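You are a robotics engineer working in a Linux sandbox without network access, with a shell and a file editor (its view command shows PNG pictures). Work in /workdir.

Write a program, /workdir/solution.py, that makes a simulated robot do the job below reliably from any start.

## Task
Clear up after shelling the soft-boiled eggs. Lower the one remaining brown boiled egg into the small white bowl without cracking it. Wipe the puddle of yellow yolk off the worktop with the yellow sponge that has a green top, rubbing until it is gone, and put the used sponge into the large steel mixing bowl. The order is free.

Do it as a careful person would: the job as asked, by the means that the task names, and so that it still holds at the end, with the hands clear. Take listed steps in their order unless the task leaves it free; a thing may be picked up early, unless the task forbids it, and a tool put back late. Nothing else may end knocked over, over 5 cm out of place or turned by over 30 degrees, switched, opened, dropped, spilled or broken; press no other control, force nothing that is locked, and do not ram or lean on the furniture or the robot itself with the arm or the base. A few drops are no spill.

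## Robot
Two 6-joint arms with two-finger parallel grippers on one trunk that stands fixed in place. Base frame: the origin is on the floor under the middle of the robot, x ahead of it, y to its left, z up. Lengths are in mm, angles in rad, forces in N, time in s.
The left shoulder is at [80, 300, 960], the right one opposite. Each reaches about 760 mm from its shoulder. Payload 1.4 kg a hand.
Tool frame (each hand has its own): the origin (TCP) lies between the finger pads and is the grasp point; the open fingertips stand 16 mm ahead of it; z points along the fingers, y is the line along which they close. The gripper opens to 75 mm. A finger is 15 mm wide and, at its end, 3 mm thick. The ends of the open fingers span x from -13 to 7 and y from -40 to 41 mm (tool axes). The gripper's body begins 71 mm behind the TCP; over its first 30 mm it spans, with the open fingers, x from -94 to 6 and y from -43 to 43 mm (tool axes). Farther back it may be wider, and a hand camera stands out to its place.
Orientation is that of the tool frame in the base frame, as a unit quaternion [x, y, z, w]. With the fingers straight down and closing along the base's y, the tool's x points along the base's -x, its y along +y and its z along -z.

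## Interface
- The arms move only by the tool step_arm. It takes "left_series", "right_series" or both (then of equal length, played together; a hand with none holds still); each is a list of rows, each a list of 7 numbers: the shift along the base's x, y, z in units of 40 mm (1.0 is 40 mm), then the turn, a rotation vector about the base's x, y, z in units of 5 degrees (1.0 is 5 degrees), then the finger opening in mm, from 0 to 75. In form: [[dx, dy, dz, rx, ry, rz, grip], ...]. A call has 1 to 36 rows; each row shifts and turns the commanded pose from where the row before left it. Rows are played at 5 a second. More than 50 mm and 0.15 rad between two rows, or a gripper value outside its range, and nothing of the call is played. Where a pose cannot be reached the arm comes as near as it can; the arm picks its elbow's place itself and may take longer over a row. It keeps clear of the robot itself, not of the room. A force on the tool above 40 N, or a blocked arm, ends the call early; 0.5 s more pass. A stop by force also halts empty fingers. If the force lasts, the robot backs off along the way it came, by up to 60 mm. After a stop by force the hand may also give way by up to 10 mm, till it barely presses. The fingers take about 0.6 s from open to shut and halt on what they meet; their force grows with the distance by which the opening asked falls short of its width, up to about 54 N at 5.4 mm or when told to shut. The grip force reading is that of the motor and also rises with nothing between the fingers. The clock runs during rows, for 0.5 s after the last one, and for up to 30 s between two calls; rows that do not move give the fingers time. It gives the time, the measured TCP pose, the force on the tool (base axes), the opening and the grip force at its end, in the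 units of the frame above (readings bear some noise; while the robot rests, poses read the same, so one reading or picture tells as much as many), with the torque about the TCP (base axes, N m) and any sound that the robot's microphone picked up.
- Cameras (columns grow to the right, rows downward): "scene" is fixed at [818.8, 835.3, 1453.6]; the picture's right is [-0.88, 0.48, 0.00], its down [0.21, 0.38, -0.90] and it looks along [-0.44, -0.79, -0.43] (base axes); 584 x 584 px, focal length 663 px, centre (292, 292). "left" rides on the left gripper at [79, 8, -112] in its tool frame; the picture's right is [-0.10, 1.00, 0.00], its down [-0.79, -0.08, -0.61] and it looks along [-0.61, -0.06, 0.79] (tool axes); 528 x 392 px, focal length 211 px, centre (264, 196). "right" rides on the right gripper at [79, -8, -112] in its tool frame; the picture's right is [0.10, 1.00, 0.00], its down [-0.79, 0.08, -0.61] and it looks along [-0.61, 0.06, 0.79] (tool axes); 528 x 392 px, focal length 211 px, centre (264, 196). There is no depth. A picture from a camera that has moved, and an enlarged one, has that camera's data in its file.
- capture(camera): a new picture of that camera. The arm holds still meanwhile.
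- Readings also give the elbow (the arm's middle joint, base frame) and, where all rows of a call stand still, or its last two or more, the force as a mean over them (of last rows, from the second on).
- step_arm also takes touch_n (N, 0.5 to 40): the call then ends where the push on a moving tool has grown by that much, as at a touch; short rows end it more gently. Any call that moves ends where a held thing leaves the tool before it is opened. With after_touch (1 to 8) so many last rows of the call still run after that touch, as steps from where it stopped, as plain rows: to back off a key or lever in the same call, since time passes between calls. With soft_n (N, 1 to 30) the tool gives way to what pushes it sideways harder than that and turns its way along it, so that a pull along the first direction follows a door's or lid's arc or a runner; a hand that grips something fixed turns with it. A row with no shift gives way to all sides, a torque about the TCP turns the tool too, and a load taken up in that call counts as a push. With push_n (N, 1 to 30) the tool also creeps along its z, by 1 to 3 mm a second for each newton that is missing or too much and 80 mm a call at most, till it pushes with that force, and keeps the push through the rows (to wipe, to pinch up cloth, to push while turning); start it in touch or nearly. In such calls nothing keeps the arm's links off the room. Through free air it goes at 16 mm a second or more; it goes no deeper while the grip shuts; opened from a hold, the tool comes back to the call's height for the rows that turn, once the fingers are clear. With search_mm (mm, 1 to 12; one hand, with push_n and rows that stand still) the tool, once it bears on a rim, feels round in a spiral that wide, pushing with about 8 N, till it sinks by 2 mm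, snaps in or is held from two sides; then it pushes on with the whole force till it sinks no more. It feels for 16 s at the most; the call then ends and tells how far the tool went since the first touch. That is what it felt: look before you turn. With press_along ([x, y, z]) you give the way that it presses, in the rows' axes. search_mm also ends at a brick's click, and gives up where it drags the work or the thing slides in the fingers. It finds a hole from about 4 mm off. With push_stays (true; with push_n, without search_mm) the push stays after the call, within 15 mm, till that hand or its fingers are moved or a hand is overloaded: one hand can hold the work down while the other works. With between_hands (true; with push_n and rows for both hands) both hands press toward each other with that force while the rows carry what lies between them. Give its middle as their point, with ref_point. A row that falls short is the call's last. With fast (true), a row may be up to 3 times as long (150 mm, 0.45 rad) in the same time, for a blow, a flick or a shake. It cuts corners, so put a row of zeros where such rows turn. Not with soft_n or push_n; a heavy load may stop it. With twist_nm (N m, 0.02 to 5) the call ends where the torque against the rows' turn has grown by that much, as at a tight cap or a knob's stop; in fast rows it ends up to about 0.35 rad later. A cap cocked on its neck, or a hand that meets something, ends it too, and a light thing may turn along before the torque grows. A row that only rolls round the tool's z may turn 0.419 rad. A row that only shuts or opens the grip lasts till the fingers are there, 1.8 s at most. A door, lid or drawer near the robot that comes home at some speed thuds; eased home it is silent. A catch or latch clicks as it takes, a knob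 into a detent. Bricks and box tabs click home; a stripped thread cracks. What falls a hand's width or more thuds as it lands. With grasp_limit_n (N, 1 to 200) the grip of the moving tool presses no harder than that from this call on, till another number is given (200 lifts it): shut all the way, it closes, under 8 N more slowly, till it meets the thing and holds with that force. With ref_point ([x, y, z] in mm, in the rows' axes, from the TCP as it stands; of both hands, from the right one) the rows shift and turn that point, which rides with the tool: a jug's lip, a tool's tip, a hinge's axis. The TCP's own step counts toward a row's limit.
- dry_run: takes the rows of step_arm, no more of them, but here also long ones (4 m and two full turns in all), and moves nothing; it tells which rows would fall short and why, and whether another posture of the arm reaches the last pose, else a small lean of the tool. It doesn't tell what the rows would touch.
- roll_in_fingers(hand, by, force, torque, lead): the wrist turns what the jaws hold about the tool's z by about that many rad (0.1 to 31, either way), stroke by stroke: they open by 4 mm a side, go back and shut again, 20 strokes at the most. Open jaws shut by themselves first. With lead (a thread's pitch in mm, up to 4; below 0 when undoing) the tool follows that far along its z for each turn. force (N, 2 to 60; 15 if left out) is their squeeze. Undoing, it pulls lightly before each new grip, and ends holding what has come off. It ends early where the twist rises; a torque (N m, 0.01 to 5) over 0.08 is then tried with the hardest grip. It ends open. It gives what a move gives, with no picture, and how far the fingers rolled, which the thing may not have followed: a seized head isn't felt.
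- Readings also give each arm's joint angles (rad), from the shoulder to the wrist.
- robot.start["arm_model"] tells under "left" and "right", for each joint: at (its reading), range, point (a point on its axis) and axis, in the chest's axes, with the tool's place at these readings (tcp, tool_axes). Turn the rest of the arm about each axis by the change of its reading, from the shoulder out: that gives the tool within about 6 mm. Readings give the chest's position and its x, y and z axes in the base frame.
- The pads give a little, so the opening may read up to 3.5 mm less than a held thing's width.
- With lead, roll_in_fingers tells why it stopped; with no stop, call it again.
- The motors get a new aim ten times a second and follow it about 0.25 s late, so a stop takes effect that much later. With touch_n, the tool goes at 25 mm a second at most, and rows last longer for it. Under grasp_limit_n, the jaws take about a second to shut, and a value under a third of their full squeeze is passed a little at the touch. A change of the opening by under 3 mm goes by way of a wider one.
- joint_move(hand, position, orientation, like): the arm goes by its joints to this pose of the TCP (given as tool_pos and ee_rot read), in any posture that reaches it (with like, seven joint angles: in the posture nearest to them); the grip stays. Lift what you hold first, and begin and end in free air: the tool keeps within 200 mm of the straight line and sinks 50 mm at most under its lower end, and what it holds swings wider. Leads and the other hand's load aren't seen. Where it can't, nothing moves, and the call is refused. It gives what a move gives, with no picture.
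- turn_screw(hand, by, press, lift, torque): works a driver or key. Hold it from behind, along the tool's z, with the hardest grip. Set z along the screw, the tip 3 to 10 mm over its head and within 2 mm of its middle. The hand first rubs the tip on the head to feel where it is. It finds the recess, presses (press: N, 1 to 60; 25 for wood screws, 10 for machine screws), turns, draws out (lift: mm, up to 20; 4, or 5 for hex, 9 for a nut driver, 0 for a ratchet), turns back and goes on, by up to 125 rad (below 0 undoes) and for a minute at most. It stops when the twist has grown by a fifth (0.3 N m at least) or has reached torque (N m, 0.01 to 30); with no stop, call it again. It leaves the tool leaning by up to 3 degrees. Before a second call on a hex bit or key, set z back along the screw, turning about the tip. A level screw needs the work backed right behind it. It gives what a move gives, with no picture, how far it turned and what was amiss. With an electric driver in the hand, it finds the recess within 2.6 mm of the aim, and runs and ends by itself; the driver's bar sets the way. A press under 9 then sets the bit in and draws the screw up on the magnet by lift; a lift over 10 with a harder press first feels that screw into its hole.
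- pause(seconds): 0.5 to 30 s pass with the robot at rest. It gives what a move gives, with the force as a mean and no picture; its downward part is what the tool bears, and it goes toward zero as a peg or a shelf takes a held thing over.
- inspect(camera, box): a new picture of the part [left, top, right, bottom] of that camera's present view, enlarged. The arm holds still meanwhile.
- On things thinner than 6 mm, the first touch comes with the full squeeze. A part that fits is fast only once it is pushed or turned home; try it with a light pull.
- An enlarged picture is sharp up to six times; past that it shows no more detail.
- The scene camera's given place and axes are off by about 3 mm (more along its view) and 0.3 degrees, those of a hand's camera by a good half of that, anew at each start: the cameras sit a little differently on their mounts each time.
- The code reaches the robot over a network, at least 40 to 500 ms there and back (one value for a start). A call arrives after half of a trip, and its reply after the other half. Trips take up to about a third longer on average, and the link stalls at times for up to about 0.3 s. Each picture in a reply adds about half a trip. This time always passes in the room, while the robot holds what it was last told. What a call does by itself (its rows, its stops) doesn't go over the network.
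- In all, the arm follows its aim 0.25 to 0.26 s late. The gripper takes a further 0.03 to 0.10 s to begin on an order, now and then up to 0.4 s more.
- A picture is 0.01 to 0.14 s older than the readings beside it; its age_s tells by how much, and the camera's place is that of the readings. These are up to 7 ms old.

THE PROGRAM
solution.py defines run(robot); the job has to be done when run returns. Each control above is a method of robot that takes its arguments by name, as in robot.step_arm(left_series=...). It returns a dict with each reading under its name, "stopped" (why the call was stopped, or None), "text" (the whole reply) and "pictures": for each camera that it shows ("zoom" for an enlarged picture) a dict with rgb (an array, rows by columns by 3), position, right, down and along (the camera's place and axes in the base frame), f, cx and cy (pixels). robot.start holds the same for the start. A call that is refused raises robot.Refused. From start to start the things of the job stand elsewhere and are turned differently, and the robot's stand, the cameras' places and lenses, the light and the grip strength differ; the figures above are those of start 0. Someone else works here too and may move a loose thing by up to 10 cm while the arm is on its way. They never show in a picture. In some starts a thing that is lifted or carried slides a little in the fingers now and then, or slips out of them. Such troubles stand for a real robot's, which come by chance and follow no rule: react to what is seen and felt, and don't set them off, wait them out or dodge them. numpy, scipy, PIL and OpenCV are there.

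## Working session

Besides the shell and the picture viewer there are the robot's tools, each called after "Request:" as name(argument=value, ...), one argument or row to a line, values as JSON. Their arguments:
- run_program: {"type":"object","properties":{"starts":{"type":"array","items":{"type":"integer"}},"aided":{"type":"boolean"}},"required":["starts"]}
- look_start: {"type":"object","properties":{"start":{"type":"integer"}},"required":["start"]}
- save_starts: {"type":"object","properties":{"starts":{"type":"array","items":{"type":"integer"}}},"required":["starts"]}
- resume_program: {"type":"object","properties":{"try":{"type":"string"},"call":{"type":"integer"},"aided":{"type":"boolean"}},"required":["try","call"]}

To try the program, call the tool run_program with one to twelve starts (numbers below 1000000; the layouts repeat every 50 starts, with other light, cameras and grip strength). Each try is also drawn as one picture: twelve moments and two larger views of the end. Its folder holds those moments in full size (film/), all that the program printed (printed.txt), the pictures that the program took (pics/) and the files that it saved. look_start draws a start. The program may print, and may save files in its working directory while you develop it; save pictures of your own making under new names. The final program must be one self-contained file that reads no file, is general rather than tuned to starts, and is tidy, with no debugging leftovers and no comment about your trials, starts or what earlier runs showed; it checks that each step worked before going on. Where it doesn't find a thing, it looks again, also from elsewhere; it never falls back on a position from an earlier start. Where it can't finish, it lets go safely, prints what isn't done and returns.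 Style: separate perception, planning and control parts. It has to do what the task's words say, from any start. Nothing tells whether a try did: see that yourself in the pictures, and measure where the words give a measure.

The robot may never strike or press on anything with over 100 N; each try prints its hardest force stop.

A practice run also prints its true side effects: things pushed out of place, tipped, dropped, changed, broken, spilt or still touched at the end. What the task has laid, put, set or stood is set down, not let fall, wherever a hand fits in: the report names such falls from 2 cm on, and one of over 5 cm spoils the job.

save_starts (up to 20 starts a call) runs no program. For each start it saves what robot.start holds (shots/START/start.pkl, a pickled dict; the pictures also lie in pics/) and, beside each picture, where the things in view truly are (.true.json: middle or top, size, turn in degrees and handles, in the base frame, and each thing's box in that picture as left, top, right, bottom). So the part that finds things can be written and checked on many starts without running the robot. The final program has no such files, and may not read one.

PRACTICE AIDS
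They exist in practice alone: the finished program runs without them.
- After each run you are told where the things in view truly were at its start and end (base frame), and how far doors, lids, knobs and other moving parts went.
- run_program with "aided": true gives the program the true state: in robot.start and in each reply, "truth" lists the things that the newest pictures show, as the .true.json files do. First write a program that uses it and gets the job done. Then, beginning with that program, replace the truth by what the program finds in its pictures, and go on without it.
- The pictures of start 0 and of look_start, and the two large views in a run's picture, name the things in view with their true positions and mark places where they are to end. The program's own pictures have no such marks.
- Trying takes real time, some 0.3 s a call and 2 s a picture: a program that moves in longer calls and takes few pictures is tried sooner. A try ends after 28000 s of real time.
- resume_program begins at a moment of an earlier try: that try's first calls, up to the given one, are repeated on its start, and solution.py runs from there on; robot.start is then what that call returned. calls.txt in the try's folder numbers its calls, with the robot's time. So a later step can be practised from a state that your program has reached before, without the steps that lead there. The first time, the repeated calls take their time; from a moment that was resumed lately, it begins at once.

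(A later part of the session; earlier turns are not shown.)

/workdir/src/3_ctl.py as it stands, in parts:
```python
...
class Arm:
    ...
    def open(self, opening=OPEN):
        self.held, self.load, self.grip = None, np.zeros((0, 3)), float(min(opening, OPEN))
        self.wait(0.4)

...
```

```bash
cd /workdir && sed -n 1,420p src/3_ctl.py
```

```text
# ======================================================================================
# Control
# ======================================================================================

EGG_SQUEEZE, EGG_HOLD, SPONGE_SQUEEZE = 7.0, 14.0, 9.0  # N
RUB_DEPTH = 18.0  # how far the aim lies under the rubbing hand; about 5 N
SPLASH = 100.0  # how far round the puddle yolk is looked for
ATTEMPTS = 7


class Setback(Exception):
    """A step did not work out; the part of the job that it belongs to is begun again."""


class Arm:
    """Moves one arm and takes its pictures. All poses are corrected by the arm's calibration."""

    def __init__(self, robot, side):
        self.robot, self.side = robot, side
        joints = np.array(robot.start["arm_model"][side]["point"]) + robot.start["chest position"]
        self.model = ArmModel(np.array([*joints[0, :2], joints[1, 2]]))
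        self.grip = OPEN
        self.squeeze = 200.0
        self.held = None  # the thing in the fingers, in the tool frame
        self.load = np.zeros((0, 3))  # its surface
        self.level = WORKTOP  # the worktop's height by this arm's readings
        self._take_readings(robot.start)
        self.aim = (self.place, self.read_axes)
        self.model.calibrate(self.place, self.read_axes, *straight_edges(View(robot.start["pictures"][side])))

    @property
    def pose(self):
        return self.place, self.model.true_axes(self.place, self.read_axes)

    @property
    def aimed_pose(self):
        return self.aim[0], self.model.true_axes(*self.aim)

    @property
    def lag(self):
        """How far the aim lies beyond the hand."""
        return self.aim[0] - self.place

    def _take_readings(self, reply):
        self.place = np.array(reply[f"{self.side}_tool_pos"], float)
        self.read_axes = Rotation.from_quat(reply[f"{self.side}_ee_rot"]).as_matrix()
        self.width = reply[f"{self.side}_width"]

    def _play(self, rows):
        for first in range(0, len(rows), 36):
            try:
                reply = self.robot.step_arm(**{f"{self.side}_series": rows[first:first + 36]},
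                                            grasp_limit_n=self.squeeze)
            except self.robot.Refused as refusal:
                self.aim = (self.place, self.read_axes)
                raise Setback(f"a move was refused ({refusal})") from refusal
            self._take_readings(reply)
            trace(self, reply, len(rows))  #DEV
            if reply["stopped"]:
                self.aim = (self.place, self.read_axes)
                raise Setback(reply["stopped"])
        if self.held is not None and self.width < 15:
            raise Setback("the fingers have lost what they held")

    def follow(self, poses, speed=150.0):
        """Aim along straight lines through these poses, at this speed in mm/s."""
        rows = []
        for pose in poses:
            if np.linalg.norm(pose[0] - self.aim[0]) < 0.3 and angle_between(pose[1], self.aimed_pose[1]) < 0.3:
                continue
            places, axes = self.model.nearest(*straight(self.aimed_pose, pose, speed / 5, min(6.0, speed / 10)))
            for place, read in zip(places, self.model.read_axes(places, axes)):
                shift, turn = place - self.aim[0], np.degrees(rotation_vector(read @ self.aim[1].T))
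                parts = math.ceil(max(np.linalg.norm(shift) / 45, np.linalg.norm(turn) / 8, 1))
                rows += [[*map(float, shift / 40 / parts), *map(float, turn / 5 / parts), self.grip]] * parts
                self.aim = (place, read)
        self._play(rows)

    def reach(self, pose, speed=50.0):
        """Bring the hand itself, not just its aim, to a nearby pose."""
        self.follow([(pose[0] + self.lag.clip(-16, 16), pose[1])], speed)

    def settle(self, pose, sideways=1.5, otherwise=4.0):
        """Correct what the soft joints leave over, most finely along the line of closing."""
        for _ in range(3):
            miss = pose[0] - self.place
            across = (miss @ pose[1][:, 1]) * pose[1][:, 1]
            if np.linalg.norm(miss - across) > otherwise:
                self.shift(across + 0.7 * (miss - across).clip(-12, 12), speed=30)
            elif np.linalg.norm(across) > sideways:
                self.shift(across, speed=30)
            else:
                return

    def shift(self, by, speed=80.0):
        self.follow([(self.aim[0] + by, self.aimed_pose[1])], speed)

    def touch_down(self, expected):
        """Sink slowly till the hand stays farther behind its aim than the joints' friction explains."""
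        down = -UP - 0.25 * yawed(self.model.bearing(self.place))[:, 0]  # under a push the hand strays outward
        for _ in range(8):
            height = self.place[2]
            push = 20.0 if height > expected + 4 else 14.0
            self.shift(down * np.clip(push + self.lag[2], 2, 12), speed=15)
            if height - self.place[2] < 1.0 and self.lag[2] < 2 - push:
                return

    def travel(self, worktop, pose, speed=150.0):
        body = np.vstack([*hand_points(max(self.grip, self.width)), self.load])[::3]
        self.follow(plan_route(self.model, worktop, self.aimed_pose, (pose[0] + UP * 3, pose[1]), body), speed)

    def wait(self, seconds):
        self._play([[0.0] * 6 + [self.grip]] * math.ceil(seconds * 5))

    def open(self, opening=OPEN):
        self.held, self.load, self.grip = None, np.zeros((0, 3)), float(min(opening, OPEN))
        self.wait(0.4)

    def close(self, squeeze):
        """Shut the fingers with a limited force, and wait till they have come to rest."""
        self.shift(0.7 * (2 * UP - self.lag))  # or the hand would creep toward its aim meanwhile
        self.grip, self.squeeze = 0.0, squeeze
        for _ in range(6):
            before = self.width
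            try:
                self.wait(0.4)
            except Setback:
                continue
            if abs(before - self.width) < 1:
                return

    def hold(self, thing, surface):
        """Note a thing as gripped: the fingers have drawn it to their middle."""
        place, axes = self.pose
        self.held = Thing((thing.centre - place) @ axes * (1, 0, 1), axes.T @ thing.axes)
        self.load = surface @ self.held.axes.T + self.held.centre

    def carried(self):
        """The held thing in the base frame."""
        place, axes = self.pose
        return Thing(place + axes @ self.held.centre, axes @ self.held.axes)

    def look(self, box=None):
        """A picture by the hand's camera, or the part of it in `box`, enlarged."""
        if box is not None:
            view = View(self.robot.inspect(camera=self.side, box=box)["pictures"]["zoom"])
        else:
            view = View(self.robot.capture(camera=self.side)["pictures"][self.side])
            if view.origin[2] > WORKTOP + 110:
                self.model.calibrate(self.place, self.read_axes, *straight_edges(view))
        view.turn(self.pose[1] @ self.read_axes.T, self.place)
        keep(self, view)  #DEV
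        return view


class Job:
    """What both parts of the job need: finding things, coming near them and setting them down."""

    def __init__(self, robot, arm, worktop):
        self.robot, self.arm, self.worktop = robot, arm, worktop

    def scene(self):
        return View(self.robot.capture(camera="scene")["pictures"]["scene"])

    def note_bowls(self, view):
        for shape in (WHITE_BOWL, STEEL_BOWL):
            foot = find_bowl(view, shape, least=0.34)
            known = self.worktop.bowls.get(shape)
            if foot is not None and (known is None or flat_distance(foot, known) > 30):
                self.worktop.bowls[shape] = foot
                compare(shape.name, 'scene', foot)  #DEV

    def look_round(self, first=None):
        """Pictures of the worktop by the hand's camera, from one place after another."""
        model = self.arm.model
        side = math.copysign(1, model.base[1])
        spots = [np.array([x, side * y, WORKTOP]) for x, y in ((500, 150), (660, 120), (560, 420), (400, 60), (400, 380))]
        for spot in spots if first is None else [first] + spots:
            self.arm.travel(self.worktop, plan_look(model, spot, height=190, before=110))
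            yield self.arm.look()

    def locate(self, name, finder):
        """Find a thing with the scene camera, or else with the hand's."""
        view = self.scene()
        self.note_bowls(view)
        found = finder(view)
        views = self.look_round()
        while found is None:
            view = next(views, None)
            if view is None:
                raise Setback(f"the {name} is nowhere to be seen")
            found = finder(view)
        compare(name, 'locate', found)  #DEV
        return found

    def park(self):
        base = self.arm.model.base
        heading = math.copysign(15, base[1])
        place = np.array([*base[:2], WORKTOP + 160]) + yawed(heading)[:, 0] * 225
        self.arm.travel(self.worktop, (place, tool_axes(heading, 15)), speed=190)

    def hover(self, name, finder, plan, gaps, sideways):
        """Come nearer in stages, looking anew at each, till the open fingers are in line just over a thing."""
        arm, stage = self.arm, 0
        goal = plan()
        for _ in range(len(gaps) + 9):
            pose = backed_off(goal, gaps[stage])
            if stage == 0:
                arm.travel(self.worktop, arm.model.nearest(*pose))
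            else:
                arm.reach(pose, speed=70)
            seen = finder(arm.look(), arm.level)
            if seen is None:
                raise Setback(f"the {name} is no longer in view")
            compare(name, f'stage {stage}', seen)  #DEV
            moved = flat_distance(seen.centre, getattr(self.worktop, name).centre)
            setattr(self.worktop, name, seen)
            before, goal = goal, plan()
            turned = angle_between(before[1], goal[1])
            if moved > (40 if stage == 0 else 14) or turned > (30 if stage == 0 else 14):
                stage = 0
            elif stage < len(gaps) - 1:
                stage += 1
            elif abs((goal[0] - arm.place) @ goal[1][:, 1]) < sideways:
                return goal
            else:
                sideways += 0.5
        raise Setback(f"the {name} does not keep still")

    def sight_bowl(self, shape):
        """Hold the load short of the bowl and find the bowl from there."""
        arm, bowls = self.arm, self.worktop.bowls
        for _ in range(4):
            if shape not in bowls:
                bowls[shape] = self.locate(shape.name, lambda view: find_bowl(view, shape, least=0.33))
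            arm.travel(self.worktop, plan_look(arm.model, bowls[shape], shape.height + 75, before=75), speed=120)
            foot = find_bowl(arm.look(), shape, arm.level, near=bowls[shape], slack=8)
            if foot is None:
                bowls[shape] = self.locate(shape.name, lambda view: find_bowl(view, shape, least=0.3))
                continue
            compare(shape.name, 'hand', foot)  #DEV
            moved, bowls[shape] = flat_distance(foot, bowls[shape]), foot
            if moved < 40:
                return
        raise Setback(f"the {shape.name} could not be made out")

    def set_down(self, shape, opening, fragility):
        """Lower the held thing into a bowl till it rests there, let go, and draw the hand out."""
        arm, bowls = self.arm, self.worktop.bowls
        for _ in range(3):
            self.sight_bowl(shape)
            over, inside = plan_set_down(arm.model, self.worktop, shape, arm.load, opening, fragility)
            arm.reach(over, speed=90)
            foot = find_bowl(arm.look(), shape, arm.level, near=bowls[shape], slack=8)
            compare(shape.name, 'over', foot)  #DEV
            if foot is not None and flat_distance(foot, bowls[shape]) < 15:
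                break
        else:
            raise Setback(f"the {shape.name} is not under the hand")
        place, axes = inside[0] + (foot - bowls[shape]) / 2, inside[1]
        way_out = unit(over[0] - inside[0])
        arm.reach((place + way_out * 45, axes), speed=60)
        arm.reach((place + way_out * 13, axes), speed=40)
        arm.settle((place + way_out * 13, axes), sideways=2.0, otherwise=6.0)
        arm.reach((place, axes), speed=18)
        arm.touch_down(place[2])
        note('down at', arm.place - place)  #DEV
        arm.shift(-0.3 * arm.lag)
        arm.open(opening)
        arm.follow([(place + way_out * 40, axes), (over[0] + UP * 8, over[1])], speed=60)

    def lies_in(self, shape, colour):
        """Whether a thing of this colour is to be seen in the bowl."""
        foot = self.worktop.bowls[shape]
        self.arm.travel(self.worktop, plan_look(self.arm.model, foot, shape.height + 110, before=45))
        view = self.arm.look()
        share = share_in_bowl(view, colour(view), shape, foot)
        note('share in', shape.name, share)  #DEV
        return share > 0.015

    def recover(self):
        """After a setback: keep what is still held, else open; and rise clear."""
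        arm = self.arm
        try:
            if arm.held is not None:
                arm.close(arm.squeeze)
            if arm.held is None or arm.width < 15:
                arm.open()
            arm.follow([(np.array([*arm.place[:2], max(arm.place[2], WORKTOP + 135)]), arm.pose[1])], speed=80)
        except Setback as setback:
            print(f"While backing off: {setback}")

    def carry_out(self):
        for _ in range(ATTEMPTS):
            try:
                self.attempt()
                break
            except Setback as setback:
                print(f"Trying again: {setback}")
                self.recover()
        self.park()


class EggJob(Job):
    """Lowers the egg into the white bowl."""
    done = False

    def attempt(self):
        if self.arm.held is None:
            self.pick_up()
        self.set_down(WHITE_BOWL, opening=self.arm.width + 9, fragility=0.5)
        if not self.lies_in(WHITE_BOWL, egg_colour):
            raise Setback("the egg is not to be seen in the bowl")
        self.done = True

    def plan_grasp(self):
        goal, cost = plan_egg_grasp(self.arm.model, self.worktop, self.arm.pose[1])
        if cost > 45:
            raise Setback("the egg lies where the fingers cannot get round it")
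        return goal

    def pick_up(self):
        arm, worktop = self.arm, self.worktop
        worktop.egg = self.locate("egg", find_egg)
        goal = self.hover("egg", find_egg, self.plan_grasp, gaps=(125, 48), sideways=4.0)
        arm.reach(backed_off(goal, 2), speed=45)
        for allowance in (2.5, 3.0, 3.5, 4.0, 4.5):
            egg = find_egg(arm.look(), arm.level)
            compare('egg', 'between', egg)  #DEV
            if egg is None or flat_distance(egg.centre, arm.place) > 25:
                raise Setback("the egg is not between the fingers")
            miss = (egg.centre - arm.place) @ arm.pose[1] - EGG_IN_TOOL
            note('egg in tool', miss + EGG_IN_TOOL)  #DEV
            if np.all(np.abs(miss) < (allowance, 5, allowance)):
                break
            arm.shift(0.8 * arm.pose[1] @ miss, speed=20)
        else:
            raise Setback("the fingers do not come to rest round the egg")
        arm.close(EGG_SQUEEZE)
        if not 36 < arm.width < 62:
            raise Setback("the fingers did not close on the egg")
        egg = find_egg(arm.look(), arm.level) or egg
        note('egg held', (egg.centre - arm.place) @ arm.pose[1])  #DEV
        arm.hold(egg, EGG_SURFACE[::5])
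        arm.squeeze = EGG_HOLD
        worktop.egg = None
        arm.follow([backed_off(arm.aimed_pose, 45)], speed=50)


class SpongeJob(Job):
    """Wipes up the yolk and puts the sponge into the steel bowl."""
    wiped = False
    done = False

    def __init__(self, robot, arm, worktop, idle):
        super().__init__(robot, arm, worktop)
        self.idle = idle
        self.box = None
        self.mismatch = np.zeros(3)

    def attempt(self):
        if self.arm.held is None:
            self.pick_up()
        if not self.wiped:
            self.wipe()
        self.set_down(STEEL_BOWL, opening=74, fragility=0.15)
        if not self.lies_in(STEEL_BOWL, green_colour):
            raise Setback("the sponge is not to be seen in the bowl")
        self.done = True

    def find_yolk(self):
        worktop = self.worktop
        guess = find_puddle(self.scene(), sponge=worktop.sponge)
        for view in self.look_round(worktop.sponge.centre if guess is None else guess):
            worktop.yolk = find_puddle(view, sponge=find_sponge(view))
            note('yolk', guess, worktop.yolk)  #DEV
            if worktop.yolk is not None:
                return
        raise Setback("the yolk is nowhere to be seen")

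    def plan_grasp(self):
        return plan_sponge_grasp(self.arm.model, self.worktop, self.worktop.sponge)

    def sight_sponge(self):
        arm, worktop = self.arm, self.worktop
        for _ in range(4):
            arm.travel(worktop, plan_look(arm.model, worktop.sponge.centre, height=125, before=55))
            seen = find_sponge(arm.look(), arm.level)
            if seen is None:
                break
            compare('sponge', 'sight', seen)  #DEV
            moved, worktop.sponge = flat_distance(seen.centre, worktop.sponge.centre), seen
            if moved < 40:
                return
        raise Setback("the sponge is no longer in view")

    def nudge(self):
        """Press the fingertips on the sponge, and slide and turn it."""
        arm, sponge = self.arm, self.worktop.sponge
        opening, axes, shift, turn = plan_nudge(arm.model, self.worktop)
        arm.open(opening)
        touch = pressing_pose(sponge.centre, axes)
        arm.travel(self.worktop, arm.model.nearest(touch[0] + UP * 55, axes))
        arm.reach((touch[0] + UP * 18, axes))
        lag = arm.lag - UP * 15
        arm.follow([(touch[0] + lag, axes)], speed=35)
        shift = shift + unit(shift) * 10
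        poses = [pressing_pose(sponge.centre + lag + share * shift, yawed(share * turn) @ axes)
                 for share in np.linspace(0.25, 1, 4)]
        arm.follow(poses, speed=40)
        arm.shift(-arm.lag * (0.7, 0.7, 0))
        arm.shift(UP * 65)
        arm.open()

    def pick_up(self):
        arm, worktop = self.arm, self.worktop
        worktop.sponge = self.locate("sponge", find_sponge)
        if worktop.yolk is None:
            self.find_yolk()
        for bearable in (4, 7, 10, 14, 20):
```

```bash
cd /workdir && sed -n '421,$p' src/3_ctl.py; cat src/9_dev.py; cat build.sh summ.py mp.py dev/load.py dev/ed.py
```

```text
            self.sight_sponge()
            note('sponge grasp cost', self.plan_grasp()[1])  #DEV
            if self.plan_grasp()[1] < bearable:
                break
            self.nudge()
        else:
            raise Setback("the sponge lies where the fingers cannot get round it")

        def plan():
            goal, cost = self.plan_grasp()
            if cost > bearable + 10:
                raise Setback("the sponge now lies awkwardly")
            return goal

        goal = self.hover("sponge", find_sponge, plan, gaps=(85, 42), sideways=1.5)
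        arm.reach(goal, speed=45)
        arm.settle(goal, sideways=3.0)
        arm.look()  #DEV
        arm.close(SPONGE_SQUEEZE)
        if not 30 < arm.width < 60:
            raise Setback("the fingers did not close on the sponge")
        arm.hold(worktop.sponge, SPONGE_SURFACE)
        arm.level = np.clip(worktop.sponge.centre[2] - SPONGE_HALF[2], WORKTOP - 8, WORKTOP + 8)
        worktop.sponge = None
        arm.follow([backed_off(arm.aimed_pose, 50)], speed=60)

    def flat_pose(self, spot, height):
        """The pose that holds the sponge flat, this high over a spot of the worktop."""
        arm = self.arm
        forward = math.copysign(1, arm.held.axes[2, 0])
        axes = yawed(arm.model.bearing(self.worktop.yolk) + 90 * (1 - forward)) @ arm.held.axes.T
        return np.array([*spot[:2], arm.level + SPONGE_HALF[2] + height]) - axes @ arm.held.centre, axes

    def watch_yolk(self):
        """Point the idle hand's camera at the yolk. The puddle ties its picture to the wiping hand's."""
        yolk = self.worktop.yolk
        self.idle.travel(self.worktop, plan_look(self.idle.model, yolk, height=215, before=230))
        self.box = self.idle.look().box_round(yolk + yawed(np.arange(0, 360, 15))[:, :, 0] * (SPLASH + 10))
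        puddle = find_puddle(self.idle.look(self.box), sponge=self.arm.carried())
        if puddle is not None and flat_distance(puddle, yolk) < 30:
            self.mismatch = puddle - yolk
        note('mismatch', puddle, self.mismatch)  #DEV

    def inspect_worktop(self):
        """The spots that still bear yolk."""
        self.stand_by()
        if self.box is None:
            self.watch_yolk()
        yolk = self.worktop.yolk + self.mismatch
        spots, share = find_smears(self.idle.look(self.box), yolk, SPLASH, self.arm.carried())
        note('smears', len(spots), 'seen', share, *((spots.min(0) - yolk, spots.max(0) - yolk) if len(spots) else ()))  #DEV
        return spots - self.mismatch

    def stand_by(self):
        """Hold the sponge beside the yolk, out of the idle hand's view of it."""
        self.arm.travel(self.worktop, self.flat_pose(self.worktop.yolk - Y * (SPLASH + 50), 45), speed=120)

    def rub(self, spots):
        """Rub to and fro on the yolk, at one place after another."""
        arm = self.arm
        along = yawed(arm.model.bearing(self.worktop.yolk))[:, 0]
        strokes = plan_strokes(spots, along, count=6 if len(spots) > 60 else 4)
        arm.travel(self.worktop, self.flat_pose(strokes[0], 40), speed=120)
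        place, axes = self.flat_pose(strokes[0], -3)
        arm.reach((place, axes), speed=40)
        arm.touch_down(place[2])
        height = arm.place[2]
        for index, stroke in enumerate(strokes):
            place = np.array([*self.flat_pose(stroke, 0)[0][:2], height - RUB_DEPTH])
            if index:
                arm.follow([(place + UP * (RUB_DEPTH + 28), axes), (place, axes)], speed=70)
            ends = [place + along * way for way in (22, -26, 30, -30, 30, -12)]
            arm.follow([(end, axes) for end in (*ends, place + UP * RUB_DEPTH, place + UP * (RUB_DEPTH + 32))])

    def wipe(self):
        for _ in range(8):
            spots = self.inspect_worktop()
            if len(spots) < 5:
                break
            self.rub(spots)
        self.wiped = True


def run(robot):
    robot = Recorder(robot)  #DEV
    worktop = Worktop()
    egg_job = EggJob(robot, Arm(robot, "left"), worktop)
    sponge_job = SpongeJob(robot, Arm(robot, "right"), worktop, idle=egg_job.arm)
    view = View(robot.start["pictures"]["scene"])
    egg_job.note_bowls(view)
    worktop.egg, worktop.sponge = find_egg(view), find_sponge(view)
    for job in (egg_job, sponge_job):
        job.arm.shift(-X * np.clip(job.arm.place[0] - 275, 0, 70), speed=150)
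        job.park()
    egg_job.carry_out()
    sponge_job.carry_out()
    note('RESULT', egg_job.done, sponge_job.wiped, sponge_job.done)  #DEV
    finale(robot, worktop)  #DEV


# ---- development only
import pickle, sys
np.set_printoptions(precision=1, suppress=True, linewidth=200)
TRUTH, KEPT, LOGF = {}, [], []
NAMES = {'egg': 'boiled egg', 'white bowl': 'cereal bowl', 'steel bowl': 'steel mixing bowl', 'sponge': 'sponge'}
_print = print
def note(*a):
    if not LOGF: LOGF.append(open('log.txt', 'w'))
    _print(*[f'{x:.2f}' if isinstance(x, float) else x for x in a], file=LOGF[0], flush=True)
    if a[0] == 'RESULT': _print(*a)
def print(*a):
    note('!!', *a); _print(*a)
class Recorder:
    def __init__(self, robot):
        self.r, self.start, self.Refused = robot, robot.start, robot.Refused
        self.eat(robot.start)
    def eat(self, reply):
        for t in reply.pop('truth', []):
            old = TRUTH.get(t['name'])
            TRUTH[t['name']] = t
            if old and 'bowl' in t['name'] and np.linalg.norm(np.subtract(old['centre'], t['centre'])) > 1.5: note('MOVED', t['name'], old['centre'], t['centre'])
        return reply
    def __getattr__(self, n):
        return lambda **k: self.eat(getattr(self.r, n)(**k))
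def tyaw(t):
    if 'corners' not in t: return t['yaw']
    c = np.array(t['corners']); a, b = c[0]-c[1], c[2]-c[1]
    d = a if np.linalg.norm(a[:2]) > np.linalg.norm(b[:2]) else b
    return wrap(math.degrees(math.atan2(d[1], d[0])), 180)
def trace(arm, r, n):
    t = TRUTH.get('boiled egg' if arm.side == 'left' else 'sponge')
    extra = {k: v for k, v in r.items() if isinstance(v, str) and k not in ('text', 'stopped')}
    p, A = arm.pose
    tt = f"| {np.array(t['centre']).astype(int)} y{tyaw(t):.0f} {t.get('top_z','')} tool {np.round((t['centre'] - p) @ A).astype(int)}" if t else ''
    f = sys._getframe(2); names = []
    while f and len(names) < 3: names.append(f.f_code.co_name); f = f.f_back
    note(f"{r['clock']:.0f} {arm.side[0]} {'<'.join(x for x in names if x != 'follow')} {n}", p, f"h{math.degrees(math.atan2(-A[0,1],A[1,1])):.0f} t{math.degrees(math.acos(-A[2,2])):.0f}", 'lag', np.round(arm.lag).astype(int), f"F{np.linalg.norm(r[arm.side+'_force']):.0f} w{arm.width} {r[arm.side+'_finger_force']}", tt, extra or '')
def compare(name, tag, found):
    t = TRUTH.get(NAMES[name])
    if found is None: return note('  see', name, tag, None)
    if isinstance(found, Thing):
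        note('  see', name, tag, found.centre, round(found.yaw), *(('err', found.centre - t['centre'], round(wrap(found.yaw - tyaw(t), 180))) if t else ()))
    else:
        note('  see', name, tag, found, *(('err', (found - t['centre'])[:2]) if t else ()))
def keep(arm, view):
    f = sys._getframe(2)
    KEPT.append(dict(rgb=view.rgb, position=view.origin, right=view.axes[0], down=view.axes[1], along=view.axes[2], f=view.focal, cx=view.middle[0]+.5, cy=view.middle[1]+.5,
                     side=arm.side, pose=arm.pose, read=arm.read_axes, level=arm.level, width=arm.width, held=arm.held and (arm.held.centre, arm.held.axes), truth=dict(TRUTH), tag=f.f_code.co_name))
    pickle.dump(KEPT[-1], open(f'view{len(KEPT)-1:02d}.pkl', 'wb'))
    note('  view', len(KEPT) - 1, f.f_code.co_name, 'offsets', np.degrees(arm.model.offsets))
def finale(robot, worktop):
    if worktop.yolk is not None:
        u, v = np.clip(View(robot.start['pictures']['scene']).project(worktop.yolk), 90, 584 - 90)
        robot.inspect(camera='scene', box=[int(u - 90), int(v - 90), int(u + 90), int(v + 90)])
#!/bin/bash
cd /workdir
if [ "$1" = final ]; then cat src/[0-3]*.py | grep -v '#DEV' > solution.py; else cat src/[0-9]*.py > solution.py; fi
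python3 -m py_compile solution.py && wc -l solution.py
import sys,re,glob,os
for d in sorted(glob.glob(f'runs/{sys.argv[1]}_*'),key=lambda d:int(d.split('start')[1])):
    if len(sys.argv)>2 and d.split('start')[1] not in sys.argv[2:]: continue
    L=open(d+'/log.txt').read().split('\n'); sq=lambda s:re.sub(r'\[ ','[',re.sub(r' +',' ',s))
    print('==',d,'smears',[int(l.split()[1]) for l in L if l.startswith('smears')],[l for l in L if l.startswith('RESULT')])
    out=[]
    for l in L:
        if l.startswith(('egg held','down at','MOVED','!!','nudge','SLID')): out.append(sq(l)[:110])
        if l.startswith('set down'): w=l.split(); out.append(f'plan t{w[3][:-3]} a{w[5][:-3]} gap{w[10][:-1]}')
        if l.startswith('mismatch'): out.append('mis'+sq(l[l.rindex('['):]))
        if 'heard' in l: out.append(l.split()[0]+l[l.index('{'):])
    print('  ',' | '.join(out))
import sys,cv2,numpy as np
out=sys.argv[1]; n=int(sys.argv[2]); W=int(sys.argv[3]); ims=[]
for f in sys.argv[4:]:
    im=cv2.imread(f); im=cv2.resize(im,(W,int(im.shape[0]*W/im.shape[1])),interpolation=cv2.INTER_AREA)
    cv2.putText(im,f.replace('runs/','').replace('/pics','')[-30:],(3,14),0,0.45,(0,0,255),1); ims.append(im)
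rows=[]
for i in range(0,len(ims),n):
    r=ims[i:i+n]; H=max(a.shape[0] for a in r)
    r=[np.pad(a,((0,H-a.shape[0]),(0,0),(0,0))) for a in r]
    while len(r)<n: r.append(r[0]*0)
    rows.append(np.hstack(r))
cv2.imwrite(out,np.vstack(rows))
import sys,pickle,json,glob
sys.path.insert(0,'/workdir/dev')
def note(*a): pass
exec(''.join(open(f'/workdir/src/{n}').read() for n in ('0_head.py','1_perc.py','2_plan.py')))
np.set_printoptions(precision=1,suppress=True,linewidth=200)
from data import *
def model_of(st,side):
    j=np.array(st["arm_model"][side]["point"])+st["chest position"]
    return ArmModel(np.array([*j[0,:2],j[1,2]]))
def sub(f, a, b):
    f='/workdir/src/'+f; s=open(f).read(); assert s.count(a)==1,(f,s.count(a),a); open(f,'w').write(s.replace(a,b))
def between(f, a, b, new):
    f='/workdir/src/'+f; s=open(f).read(); assert s.count(a)==1,(f,s.count(a),a); i=s.index(a); j=s.index(b,i+1) if b else len(s); open(f,'w').write(s[:i]+new+s[j:])
H,PE,PL,C,DV='0_head.py','1_perc.py','2_plan.py','3_ctl.py','9_dev.py'
```

```bash
cd /workdir && python3 summ.py 013; grep -n -v '^[0-9]* [lr] ' runs/013_start6/log.txt | sed -n 20,75p | cut -c1-170; ls runs/013_start6 | head -5; ls runs/013_start6/pics | head -20
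```

```text
== runs/013_start2 smears [6625, 275, 64, 39, 22, 22, 0] ['RESULT True True True']
   egg held [-2.9 -1.2 19.3] | plan t46 a4 gap7.0 | down at [3.7 1.7 1.8] | nudge 98.78 (70, -80) 15.00 [-117.5 -40. 0. ] 0.00 | !! Trying again: the sponge is no longer in view | nudge 3.99 (52, 0) 30.00 [-0. 0. 0.] -45.00 | mis[4.2 -17.1 0. ] | plan t48 a8 gap12.9 | down at [1.2 -0.3 -10.7]
== runs/013_start5 smears [2700, 0] ['RESULT True True True']
   egg held [-4.3 1.6 9.3] | plan t24 a0 gap18.7 | down at [1.9 0.4 2.6] | mis[3. -5.7 0. ] | plan t30 a-8 gap16.0 | down at [0.4 -0.2 -5.1]
== runs/013_start6 smears [3963, 232, 21, 0] ['RESULT False True True']
   egg held [0.9 0.4 6.5] | plan t48 a8 gap5.8 | plan t50 a8 gap4.6 | plan t50 a8 gap4.6 | !! Trying again: the white bowl is not under the hand | plan t48 a8 gap6.4 | plan t48 a8 gap6.4 | plan t48 a8 gap6.4 | !! Trying again: the white bowl is not under the hand | plan t48 a8 gap6.6 | plan t48 a8 gap6.6 | plan t48 a8 gap6.6 | !! Trying again: the white bowl is not under the hand | plan t48 a8 gap6.9 | plan t48 a8 gap6.9 | plan t48 a8 gap6.9 | !! Trying again: the white bowl is not under the hand | plan t48 a8 gap7.0 | plan t48 a8 gap7.0 | plan t48 a8 gap7.0 | !! Trying again: the white bowl is not under the hand | plan t48 a8 gap7.0 | plan t48 a8 gap7.0 | plan t48 a8 gap7.0 | !! Trying again: the white bowl is not under the hand | plan t48 a4 gap5.6 | plan t48 a4 gap5.6 | plan t48 a4 gap5.6 | !! Trying again: the white bowl is not under the hand | nudge 7.48 (55, 80) -15.00 [-124.6 -40. 0. ] 0.00 | !! Trying again: the sponge is no longer in view | mis[-11.2 -0. 0. ] | plan t40 a-12 gap12.5 | down at [3.7 0.2 -10.6]
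== runs/013_start7 smears [2632, 98, 22, 0] ['RESULT True True True']
   egg held [-0.2 0.8 10.2] | plan t32 a0 gap16.5 | down at [3.5 1. 1.8] | nudge 1.91 (25, 0) 30.00 [-0. 0. 0.] -60.00 | mis[0.1 2.5 0. ] | plan t34 a-16 gap17.6 | down at [1.3 -1.2 -12. ]
== runs/013_start8 smears [3463, 83, 41, 25, 21, 27, 0] ['RESULT True True True']
   egg held [0.7 0.3 10.1] | plan t32 a0 gap16.0 | down at [4.1 0.5 0.1] | mis[-0.2 -4.8 0. ] | plan t42 a-12 gap12.7 | down at [2.6 -0.5 -6.5]
== runs/013_start9 smears [2636, 54, 0] ['RESULT True True False']
   egg held [1.5 -0.6 8.5] | plan t32 a0 gap17.1 | down at [6.4 1.4 -1.8] | nudge 3.31 (44, 0) -15.00 [-27.9 0. 0. ] 45.00 | mis[-12.7 1.5 0. ] | !! Trying again: the steel bowl could not be made out | plan t60 a-24 gap13.7 | plan t60 a-24 gap8.4 | plan t60 a-24 gap13.7 | down at [-243.4 -47.6 135.8] | 247{'heard': 'thud'} | !! Trying again: the sponge is not to be seen in the bowl | !! Trying again: the sponge does not keep still | !! Trying again: the sponge does not keep still | !! Trying again: the sponge does not keep still | !! Trying again: the sponge does not keep still | !! Trying again: the sponge does not keep still
27:  view 2 hover offsets [ 0.6 -3.4 -0.2 -0.7]
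28:egg misfit 0.19
29:  see egg stage 0 [603.2 145.  921.5] 109 err [-6.8  8.   1.5] -1
30:egg grasp -24.00 38.00 3.50
32:  view 3 hover offsets [ 0.1 -3.5 -0.5 -1.2]
33:egg misfit 0.14
34:  see egg stage 1 [604.5 143.5 918.8] 112 err [-5.5  6.5 -1.2] 2
35:egg grasp -24.00 38.00 3.09
37:  view 4 pick_up offsets [ 0.1 -3.5 -0.5 -1.2]
38:egg misfit 0.22
39:  see egg between [607.5 141.2 914.5] 114 err [-2.5  4.2 -5.5] 4
40:egg in tool [-0.3  0.2 14. ]
42:  view 5 pick_up offsets [ 0.1 -3.5 -0.5 -1.2]
43:egg misfit 0.25
44:  see egg between [608.4 140.5 913.7] 115 err [-1.6  3.5 -6.3] 5
45:egg in tool [-5.4  1.4  7.2]
47:  view 6 pick_up offsets [ 0.1 -3.5 -0.5 -1.2]
48:egg misfit 0.24
49:  see egg between [608.3 140.5 914.3] 114 err [-1.7  3.5 -5.7] 4
50:egg in tool [-1.8 -0.4  3.9]
54:  view 7 pick_up offsets [ 0.1 -3.5 -0.5 -1.2]
55:egg misfit 0.35
56:egg held [0.9 0.4 6.5]
59:  view 8 sight_bowl offsets [ 1.1 -3.2 -0.  -0.4]
60:white bowl 0.57 0.29
61:  see white bowl hand [685.  299.4 892.5] err [-1.   2.4]
62:set down 0.00 48.00 ahead 8.00 middle 919.48 919.33 gap 5.81 cost 5.16
64:  view 9 set_down offsets [ 1.  -3.3 -0.  -0.4]
65:white bowl 0.20 0.18
66:  see white bowl over None
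68:  view 10 sight_bowl offsets [ 1.2 -3.2  0.1 -0.2]
69:white bowl 0.26 0.23
70:  see white bowl hand [836.9 256.3 898.5] err [150.9 -40.7]
72:  view 11 sight_bowl offsets [ 1.2 -3.2  0.1 -0.2]
73:white bowl 0.22 0.18
74:white bowl 0.49 0.23
75:  see white bowl scene [686.4 290.  900. ] err [ 0.4 -7. ]
76:steel bowl 0.55 0.20
77:white bowl 0.49 0.23
78:  see white bowl locate [686.4 290.  900. ] err [ 0.4 -7. ]
80:  view 12 sight_bowl offsets [ 1.2 -3.3  0.  -0.2]
81:white bowl 0.19 0.16
82:white bowl 0.51 0.23
83:steel bowl 0.55 0
84:white bowl 0.51 0.23
85:  see white bowl locate [687. 290. 900.] err [ 1. -7.]
87:  view 13 sight_bowl offsets [ 1.3 -3.2  0.1 -0.1]
88:white bowl 0.57 0.29
89:  see white bowl hand [685.3 299.4 893.1] err [-0.7  2.4]
90:set down 0.00 50.00 ahead 8.00 middle 920.22 919.93 gap 4.60 cost 2.32
92:  view 14 set_down offsets [ 0.9 -3.3 -0.1 -0.4]
93:white bowl 0.24 0.21
94:  see white bowl over None
96:  view 15 sight_bowl offsets [ 1.  -3.3 -0.1 -0.4]
97:white bowl 0.20 0.17
98:white bowl 0.50 0.22
calls.txt
film
film.png
log.txt
pics
000_left.json
000_left.png
000_right.json
000_right.png
000_scene.json
000_scene.png
006_scene.json
006_scene.png
008_left.json
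008_left.png
011_left.json
011_left.png
013_left.json
013_left.png
015_left.json
015_left.png
018_left.json
018_left.png
020_left.json
020_left.png
```

```bash
cd /workdir && cat > vm.py <<'E'
import sys,cv2,pickle,numpy as np
# vm.py OUT ncols width run:idx,idx ...
out=sys.argv[1]; n=int(sys.argv[2]); W=int(sys.argv[3]); ims=[]
import glob
for a in sys.argv[4:]:
    r,ids=a.split(':'); r=r.split('_'); d=f'runs/{r[0]}_start{r[1]}'
    for i in ids.split(','):
        v=pickle.load(open(f'{d}/view{int(i):02d}.pkl','rb')); im=v['rgb'][...,::-1].copy()
        im=cv2.resize(im,(W,int(im.shape[0]*W/im.shape[1])),interpolation=cv2.INTER_AREA)
        cv2.putText(im,f"{r[0]}_{r[1]} {i} {v['tag']}",(3,14),0,0.45,(0,0,255),1); ims.append(im)
rows=[]
for i in range(0,len(ims),n):
    r=ims[i:i+n]; H=max(a.shape[0] for a in r)
    r=[np.pad(a,((0,H-a.shape[0]),(0,0),(0,0))) for a in r]
    while len(r)<n: r.append(r[0]*0)
    rows.append(np.hstack(r))
cv2.imwrite(out,np.vstack(rows))
E
python3 vm.py m.png 3 440 013_6:8,9,10; grep -n -v '^[0-9]* [lr] ' runs/013_start9/log.txt | awk '/smears 0/{f=1} f' | head -75 | cut -c1-150
```

```text
165:smears 0 seen 1.00
166:white bowl 0.62 0.33
167:steel bowl 0.28 0.25
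168:steel bowl 0.28 0.25
170:  view 24 look_round offsets [-0.1  1.9  0.7  5.6]
171:steel bowl 0.29 0.28
173:  view 25 look_round offsets [-0.1  1.9  0.7  5.6]
174:steel bowl 0.33 0.31
176:  view 26 look_round offsets [-0.1  1.9  0.7  5.6]
177:steel bowl 0.27 0.27
179:  view 27 look_round offsets [-0.1  1.9  0.7  5.6]
180:steel bowl 0.23 0.22
182:  view 28 look_round offsets [-0.1  1.9  0.7  5.6]
183:steel bowl 0.34 0.30
184:  see steel bowl locate [696.9 -16.  900. ] err [121.9 427. ]
186:  view 29 sight_bowl offsets [-0.1  1.9  0.7  5.6]
187:steel bowl 0.25 0.24
188:  see steel bowl hand [760.9  13.5 898.8] err [185.9 456.5]
190:  view 30 sight_bowl offsets [-0.1  1.9  0.7  5.6]
191:steel bowl 0.25 0.23
192:white bowl 0.62 0.28
193:steel bowl 0.22 0.21
194:steel bowl 0.22 0.21
196:  view 31 look_round offsets [-0.1  1.9  0.7  5.6]
197:steel bowl 0.29 0.27
199:  view 32 look_round offsets [-0.1  1.9  0.7  5.6]
200:steel bowl 0.32 0.31
201:  see steel bowl locate [749.1 455.6 900. ] err [174.1 898.6]
203:  view 33 sight_bowl offsets [-0.   2.   0.7  5.6]
204:steel bowl 0.30 0.28
205:  see steel bowl hand [728.8 565.8 897.3] err [ 153.8 1008.8]
207:  view 34 sight_bowl offsets [-0.1  2.   0.7  5.5]
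208:steel bowl 0.26 0.25
209:  see steel bowl hand [685.4 642.4 897.3] err [ 110.4 1085.4]
210:!! Trying again: the steel bowl could not be made out
215:  view 35 sight_bowl offsets [-0.1  2.   0.7  5.5]
216:steel bowl 0.25 0.17
217:  see steel bowl hand [531.3 575.6 897.9] err [ -43.7 1018.6]
219:  view 36 sight_bowl offsets [-0.2  2.   0.7  5.4]
220:steel bowl 0.16 0.15
221:white bowl 0.62 0.33
222:steel bowl 0.28 0
223:steel bowl 0.28 0
225:  view 37 look_round offsets [-0.2  2.   0.7  5.4]
226:steel bowl 0.31 0.26
227:  see steel bowl locate [792.9 105.5 900. ] err [217.9 548.5]
229:  view 38 sight_bowl offsets [-0.2  2.   0.7  5.4]
230:steel bowl 0.31 0.27
231:  see steel bowl hand [789.7 106.5 901.2] err [214.7 549.5]
232:set down 0.00 60.00 ahead -24.00 middle 951.79 924.58 gap 13.70 cost 710.27
234:  view 39 set_down offsets [-0.2  2.   0.7  5.5]
235:steel bowl 0.27 0.26
236:  see steel bowl over [773.6  63.4 899.4] err [198.6 506.4]
238:  view 40 sight_bowl offsets [-0.2  2.   0.7  5.5]
239:steel bowl 0.29 0.24
240:  see steel bowl hand [803.9 103.6 897.3] err [228.9 546.6]
241:set down 0.00 60.00 ahead -24.00 middle 947.89 920.68 gap 8.42 cost 786.95
243:  view 41 set_down offsets [-0.1  2.   0.7  5.5]
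244:steel bowl 0.28 0.27
245:  see steel bowl over [788.4  84.2 897.9] err [213.4 527.2]
247:  view 42 sight_bowl offsets [-0.1  2.   0.7  5.5]
248:steel bowl 0.30 0.25
249:  see steel bowl hand [792.3 104.  901.5] err [217.3 547. ]
250:set down 0.00 60.00 ahead -24.00 middle 952.09 924.88 gap 13.74 cost 718.54
252:  view 43 set_down offsets [-0.1  2.   0.8  5.5]
253:steel bowl 0.28 0.25
254:  see steel bowl over [782.2 102.  897.3] err [207.2 545. ]
262:down at [-243.4  -47.6  135.8]
267:  view 44 lies_in offsets [-0.1  2.   0.7  5.5]
268:share in steel bowl 0.00
269:!! Trying again: the sponge is not to be seen in the bowl
272:white bowl 0.62 0.32
273:steel bowl 0.28 0.25
274:sponge misfit 0.92
275:  see sponge locate [488.   31.  913.1] 30 err [-0.  -2.  -2.9] -2
```

View /workdir/m.png

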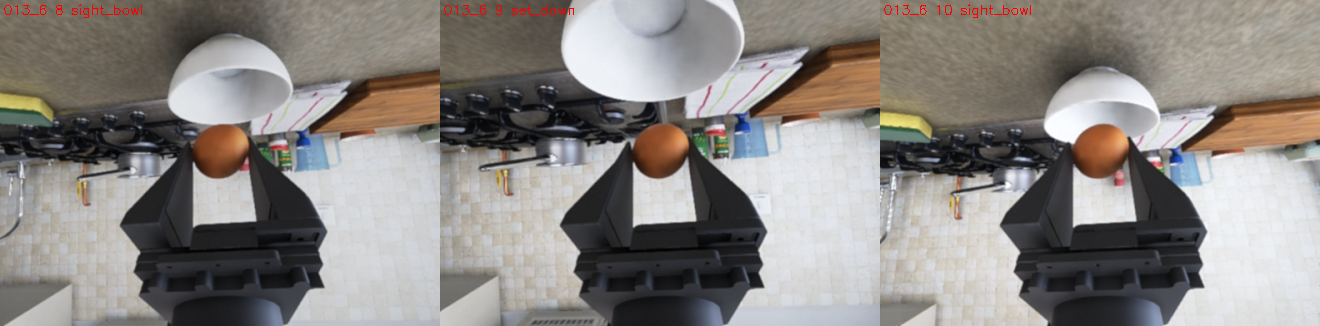

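```bash
cd /workdir && python3 vm.py m1.png 3 440 013_9:24,26,28; ls runs/013_start9/pics/*scene.png; f=(runs/013_start9/pics/*scene.png); python3 mp.py m2.png 3 440 ${f[0]} ${f[1]} ${f[3]}; python3 -c "
import cv2,numpy as np
cv2.imwrite('m.png',np.vstack([cv2.imread('m1.png'),cv2.imread('m2.png')]))"; grep -n -v '^[0-9]* [lr] ' runs/013_start9/log.txt | awk '/not to be seen/{f=1} f' | head -30 | cut -c1-150; head -12 runs/013_start9/log.txt
```

```text
runs/013_start9/pics/000_scene.png
runs/013_start9/pics/006_scene.png
runs/013_start9/pics/046_scene.png
runs/013_start9/pics/047_scene.png
runs/013_start9/pics/128_scene.png
runs/013_start9/pics/145_scene.png
runs/013_start9/pics/163_scene.png
runs/013_start9/pics/195_scene.png
runs/013_start9/pics/215_scene.png
runs/013_start9/pics/234_scene.png
runs/013_start9/pics/254_scene.png
runs/013_start9/pics/274_scene.png
269:!! Trying again: the sponge is not to be seen in the bowl
272:white bowl 0.62 0.32
273:steel bowl 0.28 0.25
274:sponge misfit 0.92
275:  see sponge locate [488.   31.  913.1] 30 err [-0.  -2.  -2.9] -2
277:  view 45 sight_sponge offsets [-0.1  2.   0.8  5.5]
278:sponge misfit 0.23
279:  see sponge sight [494.6  43.4 918.1] 33 err [ 6.6 10.4  2.1] 0
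280:sponge grasp cost 0.00
282:  view 46 hover offsets [-0.1  2.   0.8  5.5]
283:sponge misfit 0.19
284:  see sponge stage 0 [495.4  43.6 918.7] 32 err [ 7.4 10.6  2.7] 0
286:  view 47 hover offsets [-0.1  2.   0.8  5.5]
287:sponge misfit 0.16
288:  see sponge stage 1 [495.4  43.6 918.8] 33 err [ 7.4 10.6  2.8] 0
290:  view 48 hover offsets [-0.   2.1  0.9  5.6]
291:sponge misfit 0.18
292:  see sponge stage 1 [495.3  43.6 918.8] 33 err [ 7.3 10.6  2.8] 0
293:  view 49 hover offsets [-0.   2.1  0.9  5.6]
294:sponge misfit 0.18
295:  see sponge stage 1 [495.3  43.7 918.6] 33 err [ 7.3 10.7  2.6] 0
296:  view 50 hover offsets [0.  2.1 0.9 5.6]
297:sponge misfit 0.17
298:  see sponge stage 1 [495.3  43.6 918.8] 33 err [ 7.3 10.6  2.8] 0
299:  view 51 hover offsets [0.  2.1 0.9 5.6]
300:sponge misfit 0.19
301:  see sponge stage 1 [495.3  43.4 918.8] 32 err [ 7.3 10.4  2.8] 0
302:  view 52 hover offsets [0.  2.1 0.9 5.6]
303:sponge misfit 0.22
304:  see sponge stage 1 [495.3  43.7 918.6] 33 err [ 7.3 10.7  2.6] 0
white bowl 0.61 0.32
  see white bowl scene [531.  338.9 900. ] err [-2.   2.9]
steel bowl 0.27 0.24
egg misfit 1.47
sponge misfit 0.67
2 l shift<run 1 [276.8 299.9 889.3] h-2 t4 lag [-2  0  0] F6 w75.0 0.2 | [560  87 920] y-70  tool [-291 -203  -24] 
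4 l travel<park 6 [ 275.6  356.8 1058.6] h15 t14 lag [2 1 4] F6 w75.0 0.3 | [560  87 920] y-70  tool [-165 -334  184] 
6 r shift<run 3 [ 327.6 -300.7  882.4] h-6 t2 lag [0 0 2] F7 w75.0 0.0 | [ 659 -180  916] y-38 932.0 tool [-316  154  -47] 
8 r travel<park 7 [ 276.1 -357.5 1058.1] h-15 t14 lag [ 1 -1  5] F3 w75.0 0.2 | [ 659 -180  916] y-38 932.0 tool [-279  272  216] 
white bowl 0.59 0.32
steel bowl 0.28 0.25
egg misfit 1.39
```

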